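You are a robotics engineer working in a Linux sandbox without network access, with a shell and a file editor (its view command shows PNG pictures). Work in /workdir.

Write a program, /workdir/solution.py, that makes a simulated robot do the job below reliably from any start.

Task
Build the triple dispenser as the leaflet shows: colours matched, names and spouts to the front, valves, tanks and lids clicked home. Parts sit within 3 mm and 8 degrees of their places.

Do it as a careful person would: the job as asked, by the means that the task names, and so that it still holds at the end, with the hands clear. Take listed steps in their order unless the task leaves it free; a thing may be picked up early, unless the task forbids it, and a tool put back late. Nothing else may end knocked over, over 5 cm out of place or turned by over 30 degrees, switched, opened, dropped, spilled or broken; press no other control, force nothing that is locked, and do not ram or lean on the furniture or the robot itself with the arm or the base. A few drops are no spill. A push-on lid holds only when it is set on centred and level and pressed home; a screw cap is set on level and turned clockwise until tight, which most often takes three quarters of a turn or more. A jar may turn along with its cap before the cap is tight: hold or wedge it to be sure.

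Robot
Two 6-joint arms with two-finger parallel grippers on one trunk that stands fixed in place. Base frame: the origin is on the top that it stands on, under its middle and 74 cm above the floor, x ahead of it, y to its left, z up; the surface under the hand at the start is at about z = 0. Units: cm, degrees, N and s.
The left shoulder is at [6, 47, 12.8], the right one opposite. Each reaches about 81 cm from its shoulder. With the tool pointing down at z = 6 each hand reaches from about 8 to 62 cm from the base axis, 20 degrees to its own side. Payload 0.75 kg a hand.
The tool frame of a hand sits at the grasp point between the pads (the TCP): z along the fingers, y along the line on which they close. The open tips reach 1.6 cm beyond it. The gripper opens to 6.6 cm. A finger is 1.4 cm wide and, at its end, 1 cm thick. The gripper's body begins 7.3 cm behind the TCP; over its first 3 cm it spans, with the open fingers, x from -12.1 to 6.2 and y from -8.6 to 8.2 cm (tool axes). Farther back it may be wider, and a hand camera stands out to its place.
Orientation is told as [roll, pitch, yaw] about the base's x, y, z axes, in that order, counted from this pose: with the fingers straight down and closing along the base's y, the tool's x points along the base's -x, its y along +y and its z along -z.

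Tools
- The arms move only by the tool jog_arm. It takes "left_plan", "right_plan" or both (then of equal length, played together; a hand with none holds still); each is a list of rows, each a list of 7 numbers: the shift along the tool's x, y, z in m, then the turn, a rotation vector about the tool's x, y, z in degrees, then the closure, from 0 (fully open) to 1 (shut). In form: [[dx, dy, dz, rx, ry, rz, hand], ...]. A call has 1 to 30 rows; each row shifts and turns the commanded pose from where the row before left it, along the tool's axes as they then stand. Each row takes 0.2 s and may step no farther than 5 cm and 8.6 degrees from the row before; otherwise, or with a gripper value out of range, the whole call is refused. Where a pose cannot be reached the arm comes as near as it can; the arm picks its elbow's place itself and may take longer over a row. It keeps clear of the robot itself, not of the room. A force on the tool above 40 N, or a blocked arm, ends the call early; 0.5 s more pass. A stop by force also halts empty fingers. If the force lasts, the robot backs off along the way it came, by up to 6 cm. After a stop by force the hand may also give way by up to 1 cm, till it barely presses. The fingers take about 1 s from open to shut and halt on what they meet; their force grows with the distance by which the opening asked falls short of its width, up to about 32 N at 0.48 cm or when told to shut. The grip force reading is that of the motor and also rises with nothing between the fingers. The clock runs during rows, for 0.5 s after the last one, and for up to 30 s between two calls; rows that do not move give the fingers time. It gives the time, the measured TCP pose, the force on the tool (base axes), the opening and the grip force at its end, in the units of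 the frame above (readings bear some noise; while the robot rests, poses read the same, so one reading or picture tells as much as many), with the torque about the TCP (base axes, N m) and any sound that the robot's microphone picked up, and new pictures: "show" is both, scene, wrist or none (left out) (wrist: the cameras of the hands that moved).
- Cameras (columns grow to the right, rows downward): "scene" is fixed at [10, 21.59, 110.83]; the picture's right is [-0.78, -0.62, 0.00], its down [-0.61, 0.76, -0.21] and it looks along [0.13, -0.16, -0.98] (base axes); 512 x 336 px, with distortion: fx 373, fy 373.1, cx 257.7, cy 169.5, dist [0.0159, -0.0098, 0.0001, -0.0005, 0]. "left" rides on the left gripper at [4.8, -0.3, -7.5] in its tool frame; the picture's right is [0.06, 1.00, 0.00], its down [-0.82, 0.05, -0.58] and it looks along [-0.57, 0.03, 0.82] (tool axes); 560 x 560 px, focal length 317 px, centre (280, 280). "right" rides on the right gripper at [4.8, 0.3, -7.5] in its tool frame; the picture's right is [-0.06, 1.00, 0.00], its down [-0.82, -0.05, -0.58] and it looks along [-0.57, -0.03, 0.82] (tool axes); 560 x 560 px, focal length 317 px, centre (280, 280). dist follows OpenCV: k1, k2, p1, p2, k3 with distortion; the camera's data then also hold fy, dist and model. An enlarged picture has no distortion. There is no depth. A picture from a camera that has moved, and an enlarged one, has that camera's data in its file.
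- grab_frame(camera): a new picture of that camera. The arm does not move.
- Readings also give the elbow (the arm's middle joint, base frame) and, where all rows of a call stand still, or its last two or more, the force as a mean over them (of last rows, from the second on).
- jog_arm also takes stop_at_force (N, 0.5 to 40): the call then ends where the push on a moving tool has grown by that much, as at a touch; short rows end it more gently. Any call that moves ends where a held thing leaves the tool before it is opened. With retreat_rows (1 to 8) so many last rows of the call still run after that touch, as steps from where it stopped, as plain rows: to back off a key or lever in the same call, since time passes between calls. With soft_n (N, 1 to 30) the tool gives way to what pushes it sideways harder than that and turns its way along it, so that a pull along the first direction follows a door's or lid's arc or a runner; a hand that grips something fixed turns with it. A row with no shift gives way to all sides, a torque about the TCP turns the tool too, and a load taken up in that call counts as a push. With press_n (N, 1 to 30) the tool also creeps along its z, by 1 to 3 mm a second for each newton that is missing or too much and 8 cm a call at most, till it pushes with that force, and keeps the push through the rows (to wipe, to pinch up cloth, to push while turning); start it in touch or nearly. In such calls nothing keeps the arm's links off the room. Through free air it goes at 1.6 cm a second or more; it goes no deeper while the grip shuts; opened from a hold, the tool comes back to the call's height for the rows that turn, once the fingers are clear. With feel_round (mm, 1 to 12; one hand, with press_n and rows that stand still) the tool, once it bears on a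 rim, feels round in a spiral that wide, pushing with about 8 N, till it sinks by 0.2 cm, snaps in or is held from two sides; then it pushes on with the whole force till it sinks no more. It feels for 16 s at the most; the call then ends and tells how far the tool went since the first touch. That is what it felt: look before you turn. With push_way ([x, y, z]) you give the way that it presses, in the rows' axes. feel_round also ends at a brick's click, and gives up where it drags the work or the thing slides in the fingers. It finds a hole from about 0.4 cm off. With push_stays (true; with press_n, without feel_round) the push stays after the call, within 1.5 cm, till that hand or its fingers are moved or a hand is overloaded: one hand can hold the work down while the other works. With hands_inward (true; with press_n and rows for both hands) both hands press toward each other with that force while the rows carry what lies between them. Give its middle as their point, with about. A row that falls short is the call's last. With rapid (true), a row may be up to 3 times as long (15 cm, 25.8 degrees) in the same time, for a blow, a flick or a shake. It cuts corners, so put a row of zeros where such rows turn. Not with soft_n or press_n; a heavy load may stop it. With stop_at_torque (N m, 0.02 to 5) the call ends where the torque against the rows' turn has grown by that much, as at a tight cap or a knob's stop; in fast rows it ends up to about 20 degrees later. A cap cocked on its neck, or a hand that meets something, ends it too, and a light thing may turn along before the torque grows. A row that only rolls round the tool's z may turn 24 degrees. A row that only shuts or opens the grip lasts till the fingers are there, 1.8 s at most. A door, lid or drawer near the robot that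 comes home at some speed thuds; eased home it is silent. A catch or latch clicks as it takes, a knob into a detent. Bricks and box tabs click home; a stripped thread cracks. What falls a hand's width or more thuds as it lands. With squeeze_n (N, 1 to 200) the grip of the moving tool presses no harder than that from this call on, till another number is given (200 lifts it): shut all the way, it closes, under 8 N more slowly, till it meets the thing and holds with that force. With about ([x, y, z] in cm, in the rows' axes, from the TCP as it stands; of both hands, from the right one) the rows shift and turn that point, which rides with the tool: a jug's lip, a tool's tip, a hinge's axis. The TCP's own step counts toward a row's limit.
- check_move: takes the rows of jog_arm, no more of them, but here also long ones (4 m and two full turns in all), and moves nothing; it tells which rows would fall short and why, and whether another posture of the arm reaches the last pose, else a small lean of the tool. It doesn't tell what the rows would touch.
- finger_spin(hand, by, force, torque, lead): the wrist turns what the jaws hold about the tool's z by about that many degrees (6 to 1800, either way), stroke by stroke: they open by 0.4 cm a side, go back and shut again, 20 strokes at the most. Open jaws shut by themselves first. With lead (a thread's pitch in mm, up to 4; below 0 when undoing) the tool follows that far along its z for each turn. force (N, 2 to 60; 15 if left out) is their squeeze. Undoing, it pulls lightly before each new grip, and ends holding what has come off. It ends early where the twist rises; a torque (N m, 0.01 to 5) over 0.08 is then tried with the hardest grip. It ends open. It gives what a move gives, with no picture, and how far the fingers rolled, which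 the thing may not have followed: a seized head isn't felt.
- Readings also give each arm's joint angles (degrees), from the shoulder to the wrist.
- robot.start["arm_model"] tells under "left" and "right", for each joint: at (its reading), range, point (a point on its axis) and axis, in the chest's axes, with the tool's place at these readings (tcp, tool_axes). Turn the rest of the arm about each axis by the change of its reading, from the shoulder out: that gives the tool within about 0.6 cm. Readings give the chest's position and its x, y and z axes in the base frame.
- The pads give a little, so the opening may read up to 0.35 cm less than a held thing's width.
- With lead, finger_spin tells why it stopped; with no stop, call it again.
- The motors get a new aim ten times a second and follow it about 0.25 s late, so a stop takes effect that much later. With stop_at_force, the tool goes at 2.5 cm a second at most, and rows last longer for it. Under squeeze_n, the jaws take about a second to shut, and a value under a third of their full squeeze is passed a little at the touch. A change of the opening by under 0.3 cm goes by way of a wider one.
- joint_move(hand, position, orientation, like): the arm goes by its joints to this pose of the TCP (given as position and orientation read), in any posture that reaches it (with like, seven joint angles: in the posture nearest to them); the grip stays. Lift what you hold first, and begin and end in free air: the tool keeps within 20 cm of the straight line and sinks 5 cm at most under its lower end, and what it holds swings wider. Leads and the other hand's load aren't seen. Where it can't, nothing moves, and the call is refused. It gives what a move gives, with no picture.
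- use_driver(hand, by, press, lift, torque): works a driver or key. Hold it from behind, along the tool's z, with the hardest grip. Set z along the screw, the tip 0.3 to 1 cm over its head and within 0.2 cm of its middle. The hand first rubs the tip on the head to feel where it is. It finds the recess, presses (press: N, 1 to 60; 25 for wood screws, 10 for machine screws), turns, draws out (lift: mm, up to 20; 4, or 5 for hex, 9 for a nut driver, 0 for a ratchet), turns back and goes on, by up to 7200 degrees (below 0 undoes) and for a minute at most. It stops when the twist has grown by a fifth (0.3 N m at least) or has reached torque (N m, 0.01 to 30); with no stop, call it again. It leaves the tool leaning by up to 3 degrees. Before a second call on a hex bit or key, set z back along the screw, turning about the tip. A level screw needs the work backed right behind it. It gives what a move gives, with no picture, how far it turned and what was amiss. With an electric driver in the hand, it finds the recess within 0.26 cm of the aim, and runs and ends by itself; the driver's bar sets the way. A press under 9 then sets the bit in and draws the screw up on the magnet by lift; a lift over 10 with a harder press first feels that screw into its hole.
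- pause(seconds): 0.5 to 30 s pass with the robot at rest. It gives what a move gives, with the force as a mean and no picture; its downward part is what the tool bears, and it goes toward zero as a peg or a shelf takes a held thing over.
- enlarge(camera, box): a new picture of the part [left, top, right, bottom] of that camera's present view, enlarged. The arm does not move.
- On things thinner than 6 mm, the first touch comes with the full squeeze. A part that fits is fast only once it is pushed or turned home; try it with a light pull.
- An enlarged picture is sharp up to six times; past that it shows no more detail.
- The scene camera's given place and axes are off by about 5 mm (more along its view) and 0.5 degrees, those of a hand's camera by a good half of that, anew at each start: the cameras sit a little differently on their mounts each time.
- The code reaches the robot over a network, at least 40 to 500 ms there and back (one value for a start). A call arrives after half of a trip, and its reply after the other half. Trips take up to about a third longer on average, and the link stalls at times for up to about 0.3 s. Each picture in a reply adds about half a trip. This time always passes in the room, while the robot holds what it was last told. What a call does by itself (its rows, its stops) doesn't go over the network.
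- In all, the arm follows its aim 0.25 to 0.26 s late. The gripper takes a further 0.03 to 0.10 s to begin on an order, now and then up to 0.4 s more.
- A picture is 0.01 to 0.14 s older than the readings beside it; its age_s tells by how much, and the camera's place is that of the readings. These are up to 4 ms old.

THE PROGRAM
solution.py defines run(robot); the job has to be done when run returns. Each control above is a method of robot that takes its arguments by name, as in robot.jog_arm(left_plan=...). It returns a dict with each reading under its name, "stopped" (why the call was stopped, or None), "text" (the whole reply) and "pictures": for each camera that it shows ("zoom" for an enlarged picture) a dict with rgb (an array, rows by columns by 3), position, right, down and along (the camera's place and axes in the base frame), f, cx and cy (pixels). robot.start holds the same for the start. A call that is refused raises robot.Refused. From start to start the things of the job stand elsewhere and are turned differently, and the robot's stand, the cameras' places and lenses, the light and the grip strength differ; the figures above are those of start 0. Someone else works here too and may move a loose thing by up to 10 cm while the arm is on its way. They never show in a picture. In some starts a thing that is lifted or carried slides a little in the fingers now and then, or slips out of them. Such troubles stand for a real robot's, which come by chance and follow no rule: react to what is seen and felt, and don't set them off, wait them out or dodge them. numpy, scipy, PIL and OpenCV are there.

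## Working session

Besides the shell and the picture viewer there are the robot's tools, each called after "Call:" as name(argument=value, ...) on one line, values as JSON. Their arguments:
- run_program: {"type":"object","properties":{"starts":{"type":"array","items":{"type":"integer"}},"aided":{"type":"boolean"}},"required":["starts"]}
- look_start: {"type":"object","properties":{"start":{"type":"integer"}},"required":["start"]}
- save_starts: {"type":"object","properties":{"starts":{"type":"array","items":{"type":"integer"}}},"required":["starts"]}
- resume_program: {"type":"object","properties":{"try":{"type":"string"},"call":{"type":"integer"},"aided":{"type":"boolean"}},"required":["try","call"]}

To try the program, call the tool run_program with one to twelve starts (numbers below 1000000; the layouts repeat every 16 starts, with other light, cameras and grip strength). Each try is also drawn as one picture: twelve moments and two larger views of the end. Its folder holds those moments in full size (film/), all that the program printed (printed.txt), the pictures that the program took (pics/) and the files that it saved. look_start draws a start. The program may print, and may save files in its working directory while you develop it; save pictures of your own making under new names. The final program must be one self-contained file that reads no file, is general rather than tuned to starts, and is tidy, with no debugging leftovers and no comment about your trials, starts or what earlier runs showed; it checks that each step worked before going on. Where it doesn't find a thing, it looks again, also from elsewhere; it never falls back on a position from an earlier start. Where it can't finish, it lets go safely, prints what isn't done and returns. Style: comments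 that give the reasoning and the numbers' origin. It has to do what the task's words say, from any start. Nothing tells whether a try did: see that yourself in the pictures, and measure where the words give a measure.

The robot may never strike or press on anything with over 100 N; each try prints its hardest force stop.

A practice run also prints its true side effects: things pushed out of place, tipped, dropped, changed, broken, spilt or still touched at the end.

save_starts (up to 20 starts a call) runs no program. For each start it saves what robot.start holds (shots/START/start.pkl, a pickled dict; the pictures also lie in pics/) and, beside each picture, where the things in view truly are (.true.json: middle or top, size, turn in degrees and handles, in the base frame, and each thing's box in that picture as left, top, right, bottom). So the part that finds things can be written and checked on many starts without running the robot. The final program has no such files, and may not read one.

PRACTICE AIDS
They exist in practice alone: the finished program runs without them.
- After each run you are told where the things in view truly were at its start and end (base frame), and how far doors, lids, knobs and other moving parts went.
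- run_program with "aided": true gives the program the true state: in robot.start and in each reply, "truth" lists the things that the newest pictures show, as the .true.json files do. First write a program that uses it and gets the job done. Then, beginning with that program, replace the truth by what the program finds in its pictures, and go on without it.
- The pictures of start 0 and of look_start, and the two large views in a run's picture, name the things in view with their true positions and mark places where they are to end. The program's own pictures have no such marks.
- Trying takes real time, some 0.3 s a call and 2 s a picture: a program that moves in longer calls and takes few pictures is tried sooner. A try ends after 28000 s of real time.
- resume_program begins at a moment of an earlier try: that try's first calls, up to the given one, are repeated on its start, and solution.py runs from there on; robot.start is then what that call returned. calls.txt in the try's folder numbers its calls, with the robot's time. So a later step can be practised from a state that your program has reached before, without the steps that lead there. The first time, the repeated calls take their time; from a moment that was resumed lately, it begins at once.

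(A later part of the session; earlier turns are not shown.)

```bash
cd /workdir && cat src/40_arm.py
```

```text
# ---------------------------------------------------------------------------
# The arms. Joints: waist, shoulder, elbow, forearm roll, wrist pitch, tool
# roll. Link lengths and ranges are those of robot.start["arm_model"].
# ---------------------------------------------------------------------------

SHOULDERS = {"left": np.array([6.0, 47.0, 12.8]), "right": np.array([6.0, -47.0, 12.8])}
UPPER_ARM, FOREARM, HAND = np.array([6.0, 0.0, 30.0]), 30.0, 19.97
JOINT_AXES = (2, 1, 1, 2, 1, 2)
DOWN = frame(rotation=np.diag([-1.0, 1.0, -1.0]))    # the tool at roll = pitch = yaw = 0


class Trouble(Exception):
    """A step did not go as meant, and may be tried again."""


def links(q, side):
    """The frame of each joint after it has turned, and last the tool's."""
    pose, frames = frame(SHOULDERS[side]), []
    offsets = (0, 0, 0), (0, 0, 0), UPPER_ARM, (0, 0, FOREARM), (0, 0, 0), (0, 0, 0)
    for angle, axis, offset in zip(q, JOINT_AXES, offsets):
        pose = pose @ frame(offset, rot(np.eye(3)[axis] * angle))
        frames.append(pose)
    return frames + [pose @ shift(z=HAND)]


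def forward(q, side):
    return links(q, side)[-1]


def jacobian(q, side):
    """The tool's twist, in its own axes, for a degree of each joint."""
    *joints, tool = links(q, side)
    return np.array([adjoint(inv(tool) @ joint)[:, 3 + axis] for joint, axis in zip(joints, JOINT_AXES)]).T


def inverse(pose, side):
    """The joint angles for a tool pose, elbow up, or None beyond the reach."""
    x, y, z = pose[:3, 3] - HAND * pose[:3, 2] - SHOULDERS[side]
    upper, span = norm(UPPER_ARM), norm((x, y, z))
    bend = (span ** 2 - upper ** 2 - FOREARM ** 2) / (2 * upper * FOREARM)
    if abs(bend) >= 1:
        return None
    bend, crook = np.arccos(bend), np.arctan2(UPPER_ARM[0], UPPER_ARM[2])
    lean = np.arctan2(np.hypot(x, y), z) - np.arctan2(FOREARM * np.sin(bend), upper + FOREARM * np.cos(bend))
    arm = np.degrees([np.arctan2(y, x), lean - crook, bend + crook])
    rest = (rot((0, 0, arm[0])) @ rot((0, arm[1] + arm[2], 0))).T @ pose[:3, :3]
    return np.r_[arm, np.degrees([np.arctan2(rest[1, 2], rest[0, 2]), np.arccos(np.clip(rest[2, 2], -1, 1)),
                                  np.arctan2(rest[2, 1], -rest[2, 0])])]


def lifted(pose, height, side):
    """The joints that hold the tool this much higher. Where that is out of
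    reach, the hand leans back towards its shoulder just as far as needed."""
    outward = (pose[:3, 3] - SHOULDERS[side]) * (1, 1, 0)
    axis = np.cross(outward, (0, 0, 1)) / norm(outward)
    for lean in range(0, 64, 4):
        q = inverse(frame(pose[:3, 3] + (0, 0, height), rot(axis * lean) @ pose[:3, :3]), side)
        if q is not None and q[2] > 24 and q[4] < 123 and abs(q[5]) < 171:
            return q
    return None


def picture_pose(picture):
    axes = np.c_[picture["right"], picture["down"], picture["along"]]
    return frame(picture["position"], Rotation.from_matrix(axes).as_matrix())


def read_pose(reading, side):
    turned = Rotation.from_euler("xyz", reading[side + "_orientation"], degrees=True)
    return frame(reading[side + "_position"], turned.as_matrix()) @ DOWN


class Calibration:
    """A Kalman filter for what the readings do not tell: the dispenser's place
    (x, y, z, heading) and, for each arm, the offsets of its joints, their
    momentary play and how its camera sits on the hand."""

    BASE = slice(0, 4)
    OFFSETS = {"left": slice(4, 10), "right": slice(22, 28)}
    PLAY = {"left": slice(10, 16), "right": slice(28, 34)}
    MOUNT = {"left": slice(16, 22), "right": slice(34, 40)}
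    PLAY_SIGMA = np.array([0.1, 0.12, 0.12, 0.2, 0.2, 0.2])

    def __init__(self):
        # Most of the 2 to 6 degrees that a hand is off come from its wrist.
        arm = [1.0, 1.0, 1.0, 2.8, 2.0, 2.5, *self.PLAY_SIGMA, 0.25, 0.25, 0.35, 0.3, 0.3, 0.3]
        self.state, self.cov = np.zeros(40), spread(3, 3, 0.2, 3, *arm, *arm)

    def base(self):
        return shift(*self.state[:3]) @ turn(z=self.state[3])

    def offsets(self, side):
        return self.state[self.OFFSETS[side]] + self.state[self.PLAY[side]]

    def moved(self, side, travel):
        """The play of a joint is partly forgotten as the arm moves."""
        keep = np.ones(40)
        keep[self.PLAY[side]] = np.exp(-(np.abs(travel) + 0.3 * np.abs(travel).max()) / 25 - 0.01)
        self.state *= keep
        self.cov *= np.outer(keep, keep)
        self.cov[self.PLAY[side], self.PLAY[side]] += np.diag((1 - keep[self.PLAY[side]] ** 2) * self.PLAY_SIGMA ** 2)

    def update(self, expect, fit, own):
        """Takes in a fit. `expect()` gives the pose that the state predicts for
        it and how that changes with the state; `own` is the covariance of what
        the state does not cover."""
        weight = fit.information @ np.linalg.inv(np.eye(6) + own @ fit.information)
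        before = self.state.copy()
        for _ in range(3):
            pose, slopes = expect()
            gain = self.cov @ slopes.T @ np.linalg.solve(np.eye(6) + weight @ slopes @ self.cov @ slopes.T, weight)
            self.state = before + gain @ (untwist(inv(pose) @ fit.pose) + slopes @ (self.state - before))
        self.cov -= gain @ slopes @ self.cov
        self.cov = (self.cov + self.cov.T) / 2


class Ear:
    """Keeps each "snap" of a catch that takes and each "pop" of one that lets go."""

    def __init__(self):
        self.sounds = []
        self.column = None      # where a hand works, or has last worked
        self.popped = []        # that column for each pop not yet seen to

    def hear(self, reply):
        sounds = re.findall("snap|pop", reply.get("heard") or "")
        self.sounds += sounds
        self.popped += [self.column] * sounds.count("pop")

    def listen(self):
        """A function that tells whether a catch has taken since now."""
        start = len(self.sounds)
        return lambda: "snap" in self.sounds[start:]


class Arm:
    """One arm. Poses are true ones, as far as the calibration knows them; `q`
    are the joint angles as read and `command` those that the motors aim at."""

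    # Weight keeps each joint this far from its aim, before it is measured.
    SAG = np.array([0.0, -0.45, -0.1, 0.0, 0.0, 0.0])
    # Torque for a degree between aim and joint, in N cm.
    STIFFNESS = np.array([300.0, 560.0, 470.0, 150.0, 130.0, 40.0])
    # On the way down, friction reads as an upward force of about 3 N that wavers by 1 N; a rise of 2.5 N is a touch.
    DRAG, TOUCH = 3.0, 2.5

    def __init__(self, robot, side, calibration, ear):
        self.robot, self.side, self.calibration, self.ear = robot, side, calibration, ear
        self.q, self.closure = inverse(read_pose(robot.start, side), side), 0.0
        self.take(robot.start)
        self.sag, self.way = self.SAG.copy(), np.zeros(6)
        self.drag = self.DRAG       # as read in the present descent
        self.command = self.q + self.sag
        self.nominal_mount = inv(read_pose(robot.start, side)) @ picture_pose(robot.start["pictures"][side])

    def take(self, reply):
        self.opening = reply[self.side + "_grip_width"]
        self.force = (reply.get(self.side + "_mean force") or reply[self.side + "_contact_force"])[2]
        self.ear.hear(reply)
        self.is_read_at(read_pose(reply, self.side))

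    def is_read_at(self, pose):
        q = inverse(pose, self.side)
        self.calibration.moved(self.side, q - self.q)
        self.q = q

    def true_joints(self):
        return self.q + self.calibration.offsets(self.side)

    def pose(self):
        return forward(self.true_joints(), self.side)

    def mount(self):
        return self.nominal_mount @ twist(self.calibration.state[Calibration.MOUNT[self.side]])

    def camera(self):
        return self.pose() @ self.mount()

    def joints_for(self, pose):
        q = inverse(pose, self.side)
        if q is None:
            raise Trouble(f"the {self.side} hand does not reach that far")
        return q - self.calibration.offsets(self.side)

    def levers(self, point):
        """How a degree of each joint shifts this point of the tool and turns the tool, in the robot's axes."""
        axes = self.pose()[:3, :3]
        return adjoint(frame(-axes @ point, axes)) @ jacobian(self.true_joints(), self.side)

    def band(self, q):
        """How far friction keeps each joint behind its aim; the shoulder's grows with its load."""
        reach = norm((forward(q, self.side)[:3, 3] - SHOULDERS[self.side])[:2])
        return np.array([0.06, 0.35 + 0.0165 * reach, 0.48, 0.14, 0.26, 0.17])

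    def steps(self, postures):
        """The rows from each of these postures to the next."""
        poses = [forward(q, self.side) for q in postures]
        changes = [untwist(inv(a) @ b) for a, b in zip(poses, poses[1:])]
        return [[*(change[:3] / 100).tolist(), *change[3:].tolist(), self.closure] for change in changes]

    def rows(self, commands):
        """Rows that lead the aim through these joint angles, evenly in each
        joint, and at most nine tenths of the longest allowed."""
        rows = []
        for command in commands:
            count = int(np.abs(command - self.command).max() / 10) + 1
            while True:
                more = self.steps(np.linspace(self.command, command, count + 1))
                size = max(max(norm(row[:3]) / 0.045, norm(row[3:6]) / 7.7) for row in more)
                if size <= 1:
                    break
                count = max(count + 1, int(count * size))
            rows, self.command = rows + more, command
        return rows

    def still(self, count):
        return [[0, 0, 0, 0, 0, 0, self.closure]] * count

    def send(self, rows, **options):
        """Plays rows. If they are cut short, the robot aims at where it stands."""
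        for first in range(0, len(rows), 30):
            reply = self.robot.jog_arm(**{self.side + "_plan": rows[first:first + 30]}, **options)
            self.take(reply)
            short = re.search("out of reach.*", reply["text"])
            if reply["stopped"] or short:
                self.command, self.sag, self.way = self.q.copy(), self.SAG.copy(), np.zeros(6)
                raise Trouble(f"the {self.side} arm ended early: {reply['stopped'] or short.group()}")

    def rest(self):
        """Gives fingers that have lost their hold the time to shut."""
        self.take(self.robot.pause(seconds=1))

    def may_go(self, pose):
        """Whether the robot's guard against meeting itself lets the hand come down to a pose."""
        postures = np.linspace(self.command, self.joints_for(shift(z=4) @ pose), 5)
        rows = self.steps([*postures, self.joints_for(pose)])
        return "robot's body" not in self.robot.check_move(**{self.side + "_plan": rows})["text"]

    def follow(self, waypoints):
        """Moves through joint waypoints, leading each joint by its friction."""
        commands, last, start = [], self.q, self.q
        for q in waypoints:
            self.way = np.where(np.abs(q - last) > 0.03, np.sign(q - last), self.way)
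            commands.append(q + self.sag + self.way * self.band(q))
            last = q
        self.send(self.rows(commands) + self.still(2))
        if np.abs(last - self.q).max() > 3:
            # That is more than friction or weight can do: the aim is not where it was thought to be.
            self.command = self.command + self.q - last
        else:
            # A joint that has moved lies at the edge of its band, which shows its sag.
            # The waist bears no weight, so what it is off by is mostly chance.
            self.sag += (np.abs(self.q - start) > 0.12) * (last - self.q) * (0.3, 0.8, 0.8, 0.6, 0.6, 0.6)

    def line(self, goal):
        """Moves the tool straight to a pose, at about 12 cm a second."""
        start = self.pose()
        change = untwist(inv(start) @ goal)
        count = int(max(norm(change[:3]) / 2.5, norm(change[3:]) / 4)) + 1
        self.follow([self.joints_for(start @ twist(change * k / count)) for k in range(1, count + 1)])

    def rise(self, height):
        q = lifted(self.pose(), height, self.side)
        if q is None:
            raise Trouble(f"the {self.side} hand cannot go up")
        self.line(forward(q, self.side))

    def nudge(self, step):
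        """Adds a little to the aim. Joints that go on the way they went keep
        their friction, so this is far more exact than a fresh aim would be."""
        self.way = np.where(np.abs(step) > 0.03, np.sign(step), self.way)
        self.send(self.rows([self.command + step]) + self.still(2))

    def slack(self, step):
        """What a shoulder or elbow that has to turn back for a step needs first to get across its friction."""
        way, lead = np.sign(step) * (np.abs(step) > 0.15) * (0, 1, 1, 0, 0, 0), self.command - self.sag - self.q
        return (way * self.band(self.q) - lead) * (way * lead < 0)

    def error(self, goal, point):
        """The shift of a point of the tool, and the turn, that are missing to a pose."""
        pose = self.pose()
        return np.r_[apply(goal, point) - apply(pose, point), rotvec(goal @ inv(pose))]

    def height(self, goal, point):
        return -self.error(goal, point)[2]

    def sinking(self, point):
        """The joint steps for a centimetre straight down."""
        return np.linalg.lstsq(self.levers(point), (0, 0, -1, 0, 0, 0), rcond=None)[0]

    def steering(self, goal, point, down, gain):
        """The joint steps that lower a point of the tool and make up `gain` of
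        what else it is off. Shoulder and elbow stick for long once they turn
        back, so they are only hurried or held back, and the wrist does the rest."""
        plain, weights = down * self.sinking(point), 1 / np.array([0.02, 0.02, 0.2, 0.4, 0.4, 0.3])
        wish = gain * self.error(goal, point) * (1, 1, 0, 0.7, 0.7, 0.7)
        most = np.r_[0.6 * np.abs(plain[1:3]) + 1e-3, np.full(3, np.inf)]
        return plain + np.r_[0, lsq_linear(self.levers(point)[:, 1:] * weights[:, None], wish * weights, (-most, most)).x]

    def approach(self, goal, point, height):
        """Homes in on a goal while coming down through free air to this height
        over it. Strides of about 0.8 cm are long enough to break every joint loose."""
        self.drag = self.DRAG
        for count in range(10):
            above = self.height(goal, point) - height
            if above < 0.2:
                return
            step = self.steering(goal, point, above / np.ceil(above / 0.95), 0.75)
            step += self.slack(step)
            # The waist sticks and then jumps, so it is only told where it belongs.
            step[0] = self.joints_for(goal)[0] + self.sag[0] - self.command[0]
            self.nudge(step)
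            if self.force > self.drag + 3 * self.TOUCH:
                break
            self.drag = max(self.drag, self.force) if count else self.force
        raise Trouble(f"the {self.side} hand met something on its way down")

    def lower(self, goal, point, height, stride, gain=0.0):
        """Goes on down after an approach. Gives False if the tool comes to bear
        on something, or a catch takes, before it is at this height."""
        snapped = self.ear.listen()
        for _ in range(20):
            before = self.height(goal, point)
            if before < height + 0.08:
                return True
            down = min(stride, before - height)
            self.nudge(self.steering(goal, point, down, gain))
            missed = down - before + self.height(goal, point)
            if snapped():
                break
            if self.force - self.drag > self.TOUCH * (1 if missed > 0.4 * down else 3):
                # While the arm is held up, the soft wrist goes on and pushes sideways; that is taken back.
                self.nudge(-max(missed, 0) * self.sinking(point))
                break
        return False

    def press(self, point, done, most):
        """Pushes straight down at a point of the tool until done(), with up to
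        `most` newtons. An aim deep in the work would wind up the wrist and lever
        the column over, so a step is mostly the joints' torques for 1.8 N, and
        only for the rest the little way that a catch gives."""
        step = 0.05 * self.sinking(point) - 1.8 * np.degrees(self.levers(point)[2]) / self.STIFFNESS
        for _ in range(most):
            if done() or self.force > self.drag + most:
                break
            self.nudge(step)
        return done()

    def tap(self, goal, point, done, forces):
        """Pushes on something about as high as the shoulder until done(), with one of these forces
        after the other. There the shoulder alone moves the tool straight down and up, so no other
        joint drags it sideways. Each push is one call, as the aim drifts between calls."""
        shoulder, lever = np.eye(6)[1], -self.levers(point)[2, 1]
        down, newton = shoulder / lever, shoulder * np.degrees(lever) / self.STIFFNESS
        # With its aim in the middle of its friction, the wrist yields to either side at under 2 N.
        relax = -self.way * self.band(self.q) * (0, 0, 0, 1, 1, 1)
        for count in range(10):
            above = self.height(goal, point) - 0.45
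            if above < 0.1 or done() or self.force > self.drag + 3 * self.TOUCH:
                break
            self.nudge(down * min(above, 0.45) + (0 if count else relax + self.slack(shoulder)))
        level = self.command + down * min(self.height(goal, point), 0.55)
        clear = level - 1.5 * down - 2 * self.band(self.q) * shoulder
        for force in forces:
            push = [] if done() else [level + force * newton - short * down for short in (0.7, 0.5, 0.3, 0.1, 0)]
            self.send(self.rows(push) + self.still(1) + self.rows([clear]) + self.still(2))
            if done():
                break
        self.way = -shoulder

    def grip(self, opening, squeeze=200):
        self.closure = float(np.clip(1 - opening / 6.6, 0, 1))
        self.send(self.still(3), squeeze_n=squeeze)
```

```bash
cd /workdir && cat src/10_geom.py src/20_models.py src/50_eye.py
```

```text
import collections
import functools
import itertools
import re

import cv2
import numpy as np
from scipy.linalg import block_diag
from scipy.ndimage import binary_fill_holes, gaussian_filter
from scipy.optimize import lsq_linear
from scipy.spatial import ConvexHull
from scipy.spatial.transform import Rotation

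# ---------------------------------------------------------------------------
# Geometry. Lengths are in cm, angles in degrees, poses are 4 x 4 matrices.
# A twist is a small change of pose: three shifts and a rotation vector.
# ---------------------------------------------------------------------------

norm = np.linalg.norm


def rot(vector):
    return cv2.Rodrigues(np.radians(np.asarray(vector, float)))[0]


def rotvec(pose):
    return Rotation.from_matrix(pose[:3, :3]).as_rotvec(degrees=True)


def frame(position=(0, 0, 0), rotation=np.eye(3)):
    pose = np.eye(4)
    pose[:3, :3], pose[:3, 3] = rotation, position
    return pose


def shift(x=0.0, y=0.0, z=0.0):
    return frame((x, y, z))


def turn(x=0.0, y=0.0, z=0.0):
    return frame(rotation=rot((x, y, z)))


def inv(pose):
    return frame(-pose[:3, :3].T @ pose[:3, 3], pose[:3, :3].T)


def apply(pose, points):
    return np.asarray(points, float) @ pose[:3, :3].T + pose[:3, 3]


def twist(x):
    return frame(x[:3], rot(x[3:]))


def untwist(pose):
    return np.r_[pose[:3, 3], rotvec(pose)]


def adjoint(pose):
    """Carries a twist given in the axes of `pose` into the axes of its parent."""
    R, p = pose[:3, :3], pose[:3, 3]
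    return np.block([[R, np.radians(np.cross(p, R.T).T)], [np.zeros((3, 3)), R]])


def spread(*sigmas):
    return np.diag(np.square(sigmas, dtype=float))


def heading(pose):
    return np.degrees(np.arctan2(pose[1, 0], pose[0, 0]))


def angle_between(a, b):
    return np.degrees(np.arctan2(norm(np.cross(a, b)), np.dot(a, b)))


def swing(a, b):
    """The smallest rotation that takes the direction a to the direction b."""
    axis = np.cross(a, b)
    return rot(axis / (norm(axis) + 1e-12) * angle_between(a, b))


# ---------------------------------------------------------------------------
# Shapes. Every thing is a list of convex solids, so that its outline in a
# picture is the hull of the projected corners.
# ---------------------------------------------------------------------------

class Solid:
    """A convex solid. `colour` names what sets its outline off from the
    background (None: it only hides other things). A `hole` is an opening in a
    face of that colour."""

    def __init__(self, corners, colour=None, hole=False):
        self.corners, self.colour, self.hole = np.asarray(corners, float), colour, hole
        self.planes = np.unique(np.round(ConvexHull(self.corners).equations, 5), axis=0)


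def box(xs, ys, zs, radius=0.0):
    """The corners of a box between these bounds, its edges rounded by `radius`."""
    bounds = np.array([xs, ys, zs], float)
    middle, half = bounds.mean(1), np.ptp(bounds, axis=1) / 2
    signs = np.array(list(itertools.product((-1, 1), repeat=3)))
    ways = np.r_[np.eye(3), (1 - np.eye(3)) / 2 ** 0.5] if radius else np.zeros((1, 3))
    return np.concatenate([middle + signs * (half - radius + radius * way) for way in ways])


def lathe(*rings, n=40):
    """The corners of a round body with these (radius, height) rings."""
    a = np.arange(n) * 2 * np.pi / n
    return np.concatenate([np.c_[r * np.cos(a), r * np.sin(a), np.full(n, z)] for r, z in rings])


def both(half):
    return -half, half


# The dispenser's own axes start on the table under the middle valve socket,
# with x to its back and y to its left. Its sizes come from close pictures.
COLOURS = ("blue", "green", "orange")
PITCH = 8.5        # from column to column
FLOOR = 0.6        # height of the floor of a name plate's slot
DECK = 2.8         # height of the floor of a valve's socket
SLOT_X = -9.2      # the row of slots lies this far before the sockets
SLOT_RIM, SOCKET_RIM = 0.8, 0.6      # the rims' heights


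def socket(x, y, z, inner, height, colour):
    """A rim round an opening of these half sizes: 0.3 thick, with a chamfer of 0.12 inside."""
    a, b = inner
    section = (0, 0), (0, height - 0.12), (0.12, height), (0.3, height), (0.3, 0)
    bars = [[(s * (a + out), end, up) for out, up in section for end in both(b + 0.3)] for s in (-1, 1)]
    bars += [[(end, s * (b + out), up) for out, up in section for end in both(a + 0.3)] for s in (-1, 1)]
    return [Solid(np.add(bar, (x, y, z)), colour) for bar in bars]


def base_solids(columns):
    solids = [Solid(box(both(2.9), both(12.5), (0, DECK - 0.02))), Solid(box((-10.8, 2.9), both(12.5), (0, FLOOR - 0.02)))]
    for colour, y in columns.items():
        solids += socket(0, y, DECK, (2.35, 2.35), SOCKET_RIM, colour)
        solids += socket(SLOT_X, y, FLOOR, (0.75, 2.75), SLOT_RIM, colour)
    return solids


# A part's axes start in the middle of its underside, its front towards -x.
@functools.cache
def part_solids(kind, colour):
    if kind == "plate":
        return [Solid(box(both(0.7), both(2.7), (0, 2.4), 0.15), colour)]
    if kind == "valve":
        return [Solid(box(both(2.3), both(2.3), (0, 3.6), 0.2), colour),
                Solid(lathe((0.7, 3.6), (0.7, 5.08), (0.58, 5.2), n=20), "white"),
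                Solid(box((-2.9, -2.3), both(1.5), (2.0, 3.3))),
                Solid(box((-4.9, -2.3), both(0.35), (0.5, 1.9)))]
    if kind == "seal":
        return [Solid(lathe((1.3, 0), (1.3, 0.9)), "black")]
    if kind == "tank":
        return [Solid(lathe((2.4, 0), (2.4, 8.0)), colour)]
    if kind == "strainer":
        return [Solid(lathe((2.35, 2.89), (2.24, 3.0)), "white"),
                Solid(lathe((1.89, 3.0), (1.89, 3.01)), "white", hole=True),
                Solid(lathe((2.34, 1.8), (2.34, 2.87))),
                Solid(lathe((1.85, 0), (2.1, 0.8), (2.1, 1.8)))]
    return [Solid(lathe((2.7, 0), (2.7, 2.25), (2.55, 2.4)), colour)]


def finger_solids(opening, margin=0.0):
    """Both fingers in the tool's axes, each a wedge with a bulge at its root.
    A section is (half width, inner face, outer face, z); the wedge's last
    3 cm are exact enough to tell where a hand camera sits."""
    wedge = [(0.515, 0.12, 0.315, 2.06), (1.34, 0.25, 1.5, -1.5)]
    shank = [(1.34, 0.25, 1.5, -1.5), (2.2, 0.35, 2.5, -4.3), (2.1, 0.6, 2.9, -7.0)]
    bulge = [(2.1, 0.3, 2.1, -3.0), (3.0, 0.4, 2.7, -3.9), (3.1, 0.4, 3.0, -4.7), (2.6, 0.5, 3.0, -5.6)]
    solids = []
    for sections, colour in ((wedge, "black"), (shank, None), (bulge, None)):
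        corners = np.array([(s * (x + margin), opening / 2 + y, z + margin)
                            for x, inner, outer, z in sections
                            for y in (inner - margin, outer + margin) for s in (-1, 1)])
        solids += [Solid(corners * (1, side, 1), colour) for side in (-1, 1)]
    return solids


def leaflet_solids():
    """An A3 sheet folded like a tent, with its axes in the middle of its lower edge."""
    return [Solid([(x, y, z) for x, z in ((0, 0), (15.2, 26.3), (16, 0)) for y in both(21)])]


def robot_solids():
    """The camera pole and the arms' feet."""
    solids = [Solid(lathe((6, 0), (6, 4), (3.5, 8), (3.5, 50), n=12))]
    for y in both(47):
        solids += [Solid(lathe(*rings, n=12) + (6, y, 0)) for rings in (((11.5, 0), (11.5, 1.5)), ((8, 0), (7, 18)))]
    return solids


class Thing:
    """A part or a piece of the surroundings, and where it is."""

    def __init__(self, kind, colour, pose, solids=None):
        self.kind, self.colour, self.pose = kind, colour, pose
        self.solids = solids or part_solids(kind, colour)
        self.corners = np.concatenate([solid.corners for solid in self.solids])
        self.front_known = kind not in ("plate", "valve")
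        self.evidence = 0.0                       # how surely it was seen
        self.failures = collections.Counter()     # of each (hand, tilt) that it was taken with
        self.relays = 0
        self.suspect = False                      # it may have fallen over, and has to be examined
        self.fallen = False                       # it does not stand upright on the table
        self.resting = True                       # it lies on nothing but the table
        self.column = None                        # where it is fitted

    def __str__(self):
        return f"{self.colour} {self.kind}" if self.colour in COLOURS else self.kind

    def middle(self):
        corners = self.solids[0].corners
        return apply(self.pose, (corners.min(0) + corners.max(0)) / 2)

    def standing(self):
        return not (self.fallen or self.suspect)

    def lowest(self, pose):
        return apply(pose, self.corners)[:, 2].min()

    def shift_to(self, pose):
        """Takes on a better pose. Unless it has fallen, it stays upright and with its front the way that it was known."""
        step = {"plate": 180, "valve": 90}.get(self.kind)
        change = (heading(pose) - heading(self.pose) + step / 2) % step - step / 2 if step else 0
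        self.pose = pose if self.fallen else shift(*pose[:3, 3]) @ turn(z=heading(self.pose) + change)


# ---------------------------------------------------------------------------
# The hand cameras, tied to the calibration.
# ---------------------------------------------------------------------------

# What no model of a fixed thing gets right: shifts and turns of its fit.
MODEL_ERROR = spread(0.025, 0.025, 0.04, 0.15, 0.15, 0.08)


class Eye:
    """The camera on an arm's hand, with its latest picture."""

    def __init__(self, arm):
        self.arm, self.calibration = arm, arm.calibration
        picture = arm.robot.start["pictures"][arm.side]
        # The fingers fill the sides of a picture from row 205 down.
        self.white, self.tints = table_colour(picture["rgb"][:200].reshape(-1, 3)), []
        self.view = View(picture, self.white)
        self.find_mount()

    def receive(self, reply, name):
        picture = reply["pictures"][name]
        self.arm.ear.hear(reply)
        self.arm.is_read_at(picture_pose(picture) @ inv(self.arm.nominal_mount))
        return picture

    def look(self):
        picture = self.receive(self.arm.robot.grab_frame(camera=self.arm.side), self.arm.side)
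        self.balance(picture)
        self.view = View(picture, self.white)
        return self.view

    def balance(self, picture):
        """Exposure and cast differ from camera to camera, so colours are told relative to
        the table's. That is learnt from high views of the stretch before the leaflet."""
        camera = self.arm.camera()
        pixels = np.stack(np.meshgrid(np.arange(0, 560, 6), np.arange(0, 200, 6)), -1).reshape(-1, 2)
        rays = self.view.rays(pixels) @ camera[:3, :3].T
        ground = camera[:2, 3] + rays[:, :2] * camera[2, 3] / np.maximum(-rays[:, 2:], 0.01)
        columns, rows = pixels[(np.abs(ground - (28, 0)) < (18, 55)).all(1)].T
        if camera[2, 3] > 24 and len(rows) > len(pixels) / 2:
            self.tints.append(table_colour(picture["rgb"][rows, columns]))
            self.white = np.median(self.tints, 0)

    def zoom(self, point, radius):
        """An enlarged view of a ball round a point."""
        seen = apply(inv(self.arm.camera()), point)
        half = np.clip(self.view.f * radius / max(seen[2], 1), self.view.size[0] / 12, self.view.size[0] / 2 - 1)
        middle = np.clip(self.view.pixels(seen), half, self.view.size - half)
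        box = [int(round(value)) for value in (*(middle - half), *(middle + half))]
        return View(self.receive(self.arm.robot.enlarge(camera=self.arm.side, box=box), "zoom"), self.white)

    def find_mount(self):
        """The fingers' outline tells how the camera really sits on the hand."""
        rows = Calibration.MOUNT[self.arm.side]

        def expect():
            slopes = np.zeros((6, 40))
            slopes[:, rows] = -adjoint(self.arm.mount())
            return inv(self.arm.mount()), slopes

        pose, slopes = expect()
        fit = Fit(self.view, finger_solids(self.arm.opening), pose, slopes @ self.calibration.cov @ slopes.T,
                  reaches=(30, 22, 12, 6, 3, 3), step=3)
        if fit.support > 0.8:
            self.calibration.update(expect, fit, spread(0.02, 0.02, 0.03, 0.05, 0.05, 0.05))

    def fingers(self, margin=0.12):
        return [(solid, inv(self.arm.mount())) for solid in finger_solids(self.arm.opening, margin)]

    def scene(self, things):
        """These things as (solid, pose) in the camera's axes."""
        to_camera = inv(self.arm.camera())
        return [(solid, to_camera @ thing.pose) for thing in things for solid in thing.solids]

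    def carried(self, part):
        """The same for a part in this hand, whose pose is in the tool's axes."""
        return [(solid, inv(self.arm.mount()) @ part.pose) for solid in part.solids] if part else []

    def expectation(self, pose, on_base):
        """A function that predicts where the camera sees a pose, given in the
        dispenser's axes or the robot's, and how that depends on the calibration."""
        side = self.arm.side

        def expect():
            slopes = np.zeros((6, 40))
            world = self.calibration.base() @ pose if on_base else pose
            if on_base:
                slopes[:, Calibration.BASE] = adjoint(inv(world) @ frame(self.calibration.state[:3]))[:, [0, 1, 2, 5]]
            joints = -adjoint(inv(world) @ self.arm.pose()) @ jacobian(self.arm.true_joints(), side)
            slopes[:, Calibration.OFFSETS[side]] = slopes[:, Calibration.PLAY[side]] = joints
            slopes[:, Calibration.MOUNT[side]] = -adjoint(inv(world) @ self.arm.camera())
            return inv(self.arm.camera()) @ world, slopes

        return expect

    def fit(self, solids, expect, own, others, view=None):
        """Fits solids near where they are expected, searching as far as that is in doubt."""
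        view = view or self.view
        pose, slopes = expect()
        cov = 2 * slopes @ self.calibration.cov @ slopes.T + own
        corners = np.concatenate([solid.corners for solid in solids if solid.colour])
        seen = apply(pose, corners)
        corners = corners[view.inside(view.pixels(seen), -40) & (seen[:, 2] > 1)]
        changes = np.linalg.cholesky(cov).T
        moved = np.array([(view.pixels(apply(pose @ twist(change), corners)) - view.pixels(apply(pose, corners))).ravel()
                          for change in changes])
        reach = int(np.clip(2.5 * norm(moved) / max(len(corners), 1) ** 0.5, 5, 60))

        def fit_from(start):
            return Fit(view, solids, start, cov, others, reaches=(min(reach, 14), min(reach, 8), 5, 3, 3))

        fit = fit_from(view.align(solids, pose, others, reach)[0] if reach > 9 else pose)
        if fit.support < 0.7 and reach > 40 and fit.seen > 100:
            # So far off, a large thing is not only shifted but warped. It is sought
            # again from a grid of starts along the two ways that are most in doubt.
            ways = np.linalg.svd(moved, full_matrices=False)[0].T[:2] @ changes
            starts = [view.align(solids, pose @ twist(steps @ ways), others, 24)
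                      for steps in itertools.product(np.arange(-1.8, 1.9, 0.6), repeat=2)]
            starts.sort(key=lambda start: -start[1])
            fit = max([fit] + [fit_from(start) for start, _ in starts[:4]], key=lambda fit: fit.hits)
        return fit

    def find_dispenser(self):
        """Searches the picture, redrawn as from above, for the three coloured
        pairs of rims. Gives a score (near 3 for a clear view), pose and colour order."""
        per_cm, best = 2.5, (0.0, None, None)
        steps = np.arange(-34, 34, 1 / per_cm)
        across = np.abs(np.arange(-10, 11)) / per_cm
        for yaw in range(-24, 25, 4):
            ahead = shift(34, 0, 0) @ turn(z=yaw)
            columns = dict.fromkeys(COLOURS, 0.0)
            for x, z, (a, b) in ((0, DECK + SOCKET_RIM, (2.5, 2.5)), (SLOT_X, FLOOR + SLOT_RIM, (0.9, 2.9))):
                grid = np.stack(np.meshgrid(steps + x, steps, [z], indexing="ij"), -1)[:, :, 0]
                pixels = self.view.pixels(apply(inv(self.arm.camera()) @ ahead, grid))
                above = self.view.sample(pixels)
                off_rim = np.maximum(across[:, None] - a, across - b)
                near, far = np.exp(-(off_rim / 0.4) ** 2), np.exp(-off_rim ** 2)
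                for colour in COLOURS:
                    like = likeness(above, colour).clip(0, 1) * self.view.inside(pixels)
                    rim = cv2.filter2D(like, -1, near / near.sum() - far / far.sum())
                    columns[colour] = columns[colour] + np.sqrt(cv2.dilate(rim, None).clip(0))
            for order in itertools.permutations(COLOURS):
                total = sum(np.roll(columns[colour], round(k * PITCH * per_cm), 1) for colour, k in zip(order, (-1, 0, 1)))
                _, score, _, (j, i) = cv2.minMaxLoc(cv2.GaussianBlur(total, (0, 0), 1))
                if score > best[0]:
                    best = score, ahead @ shift(steps[i], steps[j]), order
        return best

    def leaflet_scores(self, poses):
        """For each pose, how much whiter the picture is inside the sheet's edges than outside."""
        across, up = np.linspace(-20, 20, 24), np.linspace(1, 20, 8)
        white = likeness(cv2.GaussianBlur(self.view.image, (0, 0), 1), "white").clip(0, 1.2)
        white[self.view.mask(self.fingers(0.4))] = np.nan
        sides = []
        for inset in (0.6, -0.6):
            edge = [(inset, y, 0) for y in across] + [(x, y, 0) for x in up for y in both(21 - inset)]
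            edge = np.c_[apply(turn(y=-60), edge), np.ones(len(edge))]
            pixels = self.view.pixels((edge @ (inv(self.arm.camera()) @ poses).transpose(0, 2, 1))[..., :3])
            columns, rows = np.moveaxis(np.round(pixels).astype(int).clip(0, self.view.size - 1), -1, 0)
            sides.append(np.where(self.view.inside(pixels), white[rows, columns], np.nan))
        return np.nansum((sides[0] - sides[1]).clip(-0.4, 0.4), 1)

    def spot(self, known):
        """The loose parts in the picture. `known` things are looked past."""
        view, camera = self.view, self.arm.camera()
        others = self.scene(known) + self.fingers()
        rays = view.rays(np.stack(np.meshgrid(*map(np.arange, view.size)), -1)) @ camera[:3, :3].T
        ground = camera[:3, 3] + rays * (camera[2, 3] - 2) / np.maximum(-rays[..., 2:], 0.01)
        # Past 60 degrees from the vertical, things hide each other and their places are too unsure.
        free = (-rays[..., 2] > 0.5 * norm(rays, axis=2)) & (np.abs(ground[..., :2] - (38, 0)) < (36, 70)).all(2)
        free &= ~view.mask(others, grow=2)
        smooth, found = cv2.GaussianBlur(view.image, (0, 0), 1), []
        for colour in (*COLOURS, "black", "white"):
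            like = likeness(smooth, colour)
            if colour == "white":
                like = like - cv2.morphologyEx(like, cv2.MORPH_OPEN, np.ones((25, 25), np.uint8))
            patches = (like > (0.55 if colour == "black" else 0.25)) & free
            for contour in cv2.findContours(patches.astype(np.uint8), cv2.RETR_EXTERNAL, cv2.CHAIN_APPROX_NONE)[0]:
                contour = contour if colour in COLOURS else cv2.convexHull(contour)
                if cv2.contourArea(contour) > 50:
                    blob = (cv2.drawContours(np.zeros(free.shape, np.uint8), [contour], 0, 1, -1) > 0) & free
                    match = blob.sum() > 50 and self.identify(blob, colour, float(np.median(like[blob])), free, others)
                    if match:
                        found.append(match)
                        free &= ~view.mask(self.scene([match]))
        return found

    def strays(self, part, known):
        """Where patches lie that have about a part's colour and size and are none of the `known` things, the likeliest first."""
        view, camera, others, found = self.view, self.arm.camera(), self.scene(known) + self.fingers(0.5), []
        shows = patches(view, part.colour, others) > 0
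        shows = cv2.morphologyEx(shows.astype(np.uint8), cv2.MORPH_OPEN, np.ones((3, 3), np.uint8))
        _, _, sizes, middles = cv2.connectedComponentsWithStats(shows)
        size = np.ptp(whole_solids(part.kind, part.colour)[0].corners, axis=0)
        for area, middle, depth in zip(sizes[1:, cv2.CC_STAT_AREA], middles[1:], view.cast(others, middles[1:])[1]):
            ray = camera[:3, :3] @ view.rays(middle)
            depth = min(depth, camera[2, 3] / max(-ray[2], 0.01)) - size.min() / 2
            share, point = area * (depth / view.f) ** 2 / (size.prod() / size.min()), camera[:3, 3] + depth * ray
            if 0.25 < share < 3 and depth > 12 and (np.abs(point[:2] - (36, 0)) < (36, 75)).all():
                found.append((abs(np.log(share)), point))
        return [point for _, point in sorted(found, key=lambda stray: stray[0])]

    def identify(self, blob, colour, depth_of_colour, free, others):
        """Tries each kind of part on a patch of colour. Gives the part that fits best, if any does."""
        view, camera, best = self.view, self.arm.camera(), (0, None)
        # The table shows through a tank, which leaves it little more than half the colour.
        kinds = ["tank"] * (depth_of_colour < 0.9) + ["plate", "valve", "lid"] * (depth_of_colour > 0.6)
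        kinds = {"white": ["strainer"], "black": ["seal"]}.get(colour, kinds)
        target = np.argwhere(blob).mean(0)[::-1]

        def on_table(pixel, height):
            ray = camera[:3, :3] @ view.rays(pixel)
            return (camera[:3, 3] - ray * (camera[2, 3] - height) / ray[2]) * (1, 1, 0)

        for kind in kinds:
            trials = []
            for yaw in range(0, {"plate": 180, "valve": 90}.get(kind, 1), 15):
                part = Thing(kind, colour, turn(z=yaw))
                height = part.middle()[2]
                part.pose[:3, 3] = on_table(target, height)
                for _ in range(3):
                    shape = view.mask(self.scene([part])[:1]) & free
                    moments = cv2.moments(shape.astype(np.uint8))
                    middle = np.array([moments["m10"], moments["m01"]]) / moments["m00"] if shape.any() else target
                    part.pose[:3, 3] += on_table(target, height) - on_table(middle, height)
                trials.append(((shape & blob).sum() / (shape | blob).sum(), part))
            overlap, part = max(trials, key=lambda trial: trial[0])
            if overlap > 0.5:
                fit = self.fit(part.solids, self.expectation(part.pose, False), spread(0.4, 0.4, 0.05, 0.3, 0.3, 8), others)
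                part.pose, part.evidence = camera @ fit.pose, fit.hits * fit.support * overlap ** 2
                score = overlap + fit.support
                if fit.support > 0.6 and fit.hits > 6 and score > best[0]:
                    best = score, part
        return best[1]

    def read_front(self, part, others):
        """Looks closely for a plate's name or a valve's spout. If the picture
        tells, turns the part's pose so that they face its front and returns True."""
        if part.kind == "plate" and abs(self.facing(part)) < 0.33:
            return False
        view = self.zoom(part.middle(), 6)
        others = self.scene(others) + self.fingers()
        fit = self.fit(part.solids, self.expectation(part.pose, False), spread(0.15, 0.15, 0.05, 0.3, 0.3, 3), others, view)
        if fit.support < 0.6:
            return False

        def visible(points, pose):
            """The pixels of those of the points that nothing hides."""
            seen = apply(pose, points)
            pixels = view.pixels(seen)
            depth = view.cast([(solid, pose) for solid in part.solids[:2]] + others, pixels)[1]
            return pixels[view.inside(pixels) & (depth > seen[:, 2] - 0.1)]

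        if part.kind == "plate":
            away = 0 if self.facing(part) > 0 else 180
            grid = [(-0.7, y, z) for y in np.linspace(-1.6, 1.6, 50) for z in np.linspace(1.1, 1.9, 12)]
            pixels = visible(grid, fit.pose @ turn(z=away))
            if len(pixels) < len(grid) / 2:
                return False
            # White letters lift the colour's weakest channel well above that of the bare face.
            weakest = view.sample(pixels[:, None]).min(2)
            lettered = (weakest > 1.5 * np.percentile(weakest, 20) + 0.03).mean()
            if 0.03 < lettered < 0.1:
                return False
            yaw = away if lettered >= 0.1 else away + 180
        else:
            # Polished metal mirrors light and dark in streaks, where the table is even.
            light = np.log(cv2.GaussianBlur(view.image.mean(2), (0, 0), 1.5) + 0.1)
            streaks = np.hypot(*np.gradient(light)) * view.f / fit.pose[2, 3]
            grid = [(x, y, 1.5) for x in np.linspace(-4.6, -3, 16) for y in np.linspace(-0.4, 0.4, 7)]
            shares = []
            for yaw in range(0, 360, 90):
                columns, rows = visible(grid, fit.pose @ turn(z=yaw)).astype(int).T
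                shares.append((streaks[rows, columns] > 1.0).mean() if len(rows) > 25 else np.nan)
            shares = np.array(shares)
            if (shares > 0.35).sum() != 1 or (shares > 0.2).sum() != 1:
                return False
            yaw = 90 * np.nanargmax(shares)
        part.pose, part.front_known = part.pose @ turn(z=yaw), True
        return True

    def facing(self, part):
        """The cosine between a part's front and the way to the camera."""
        way = self.arm.camera()[:3, 3] - part.middle()
        return -part.pose[:3, 0] @ way / norm(way)
```

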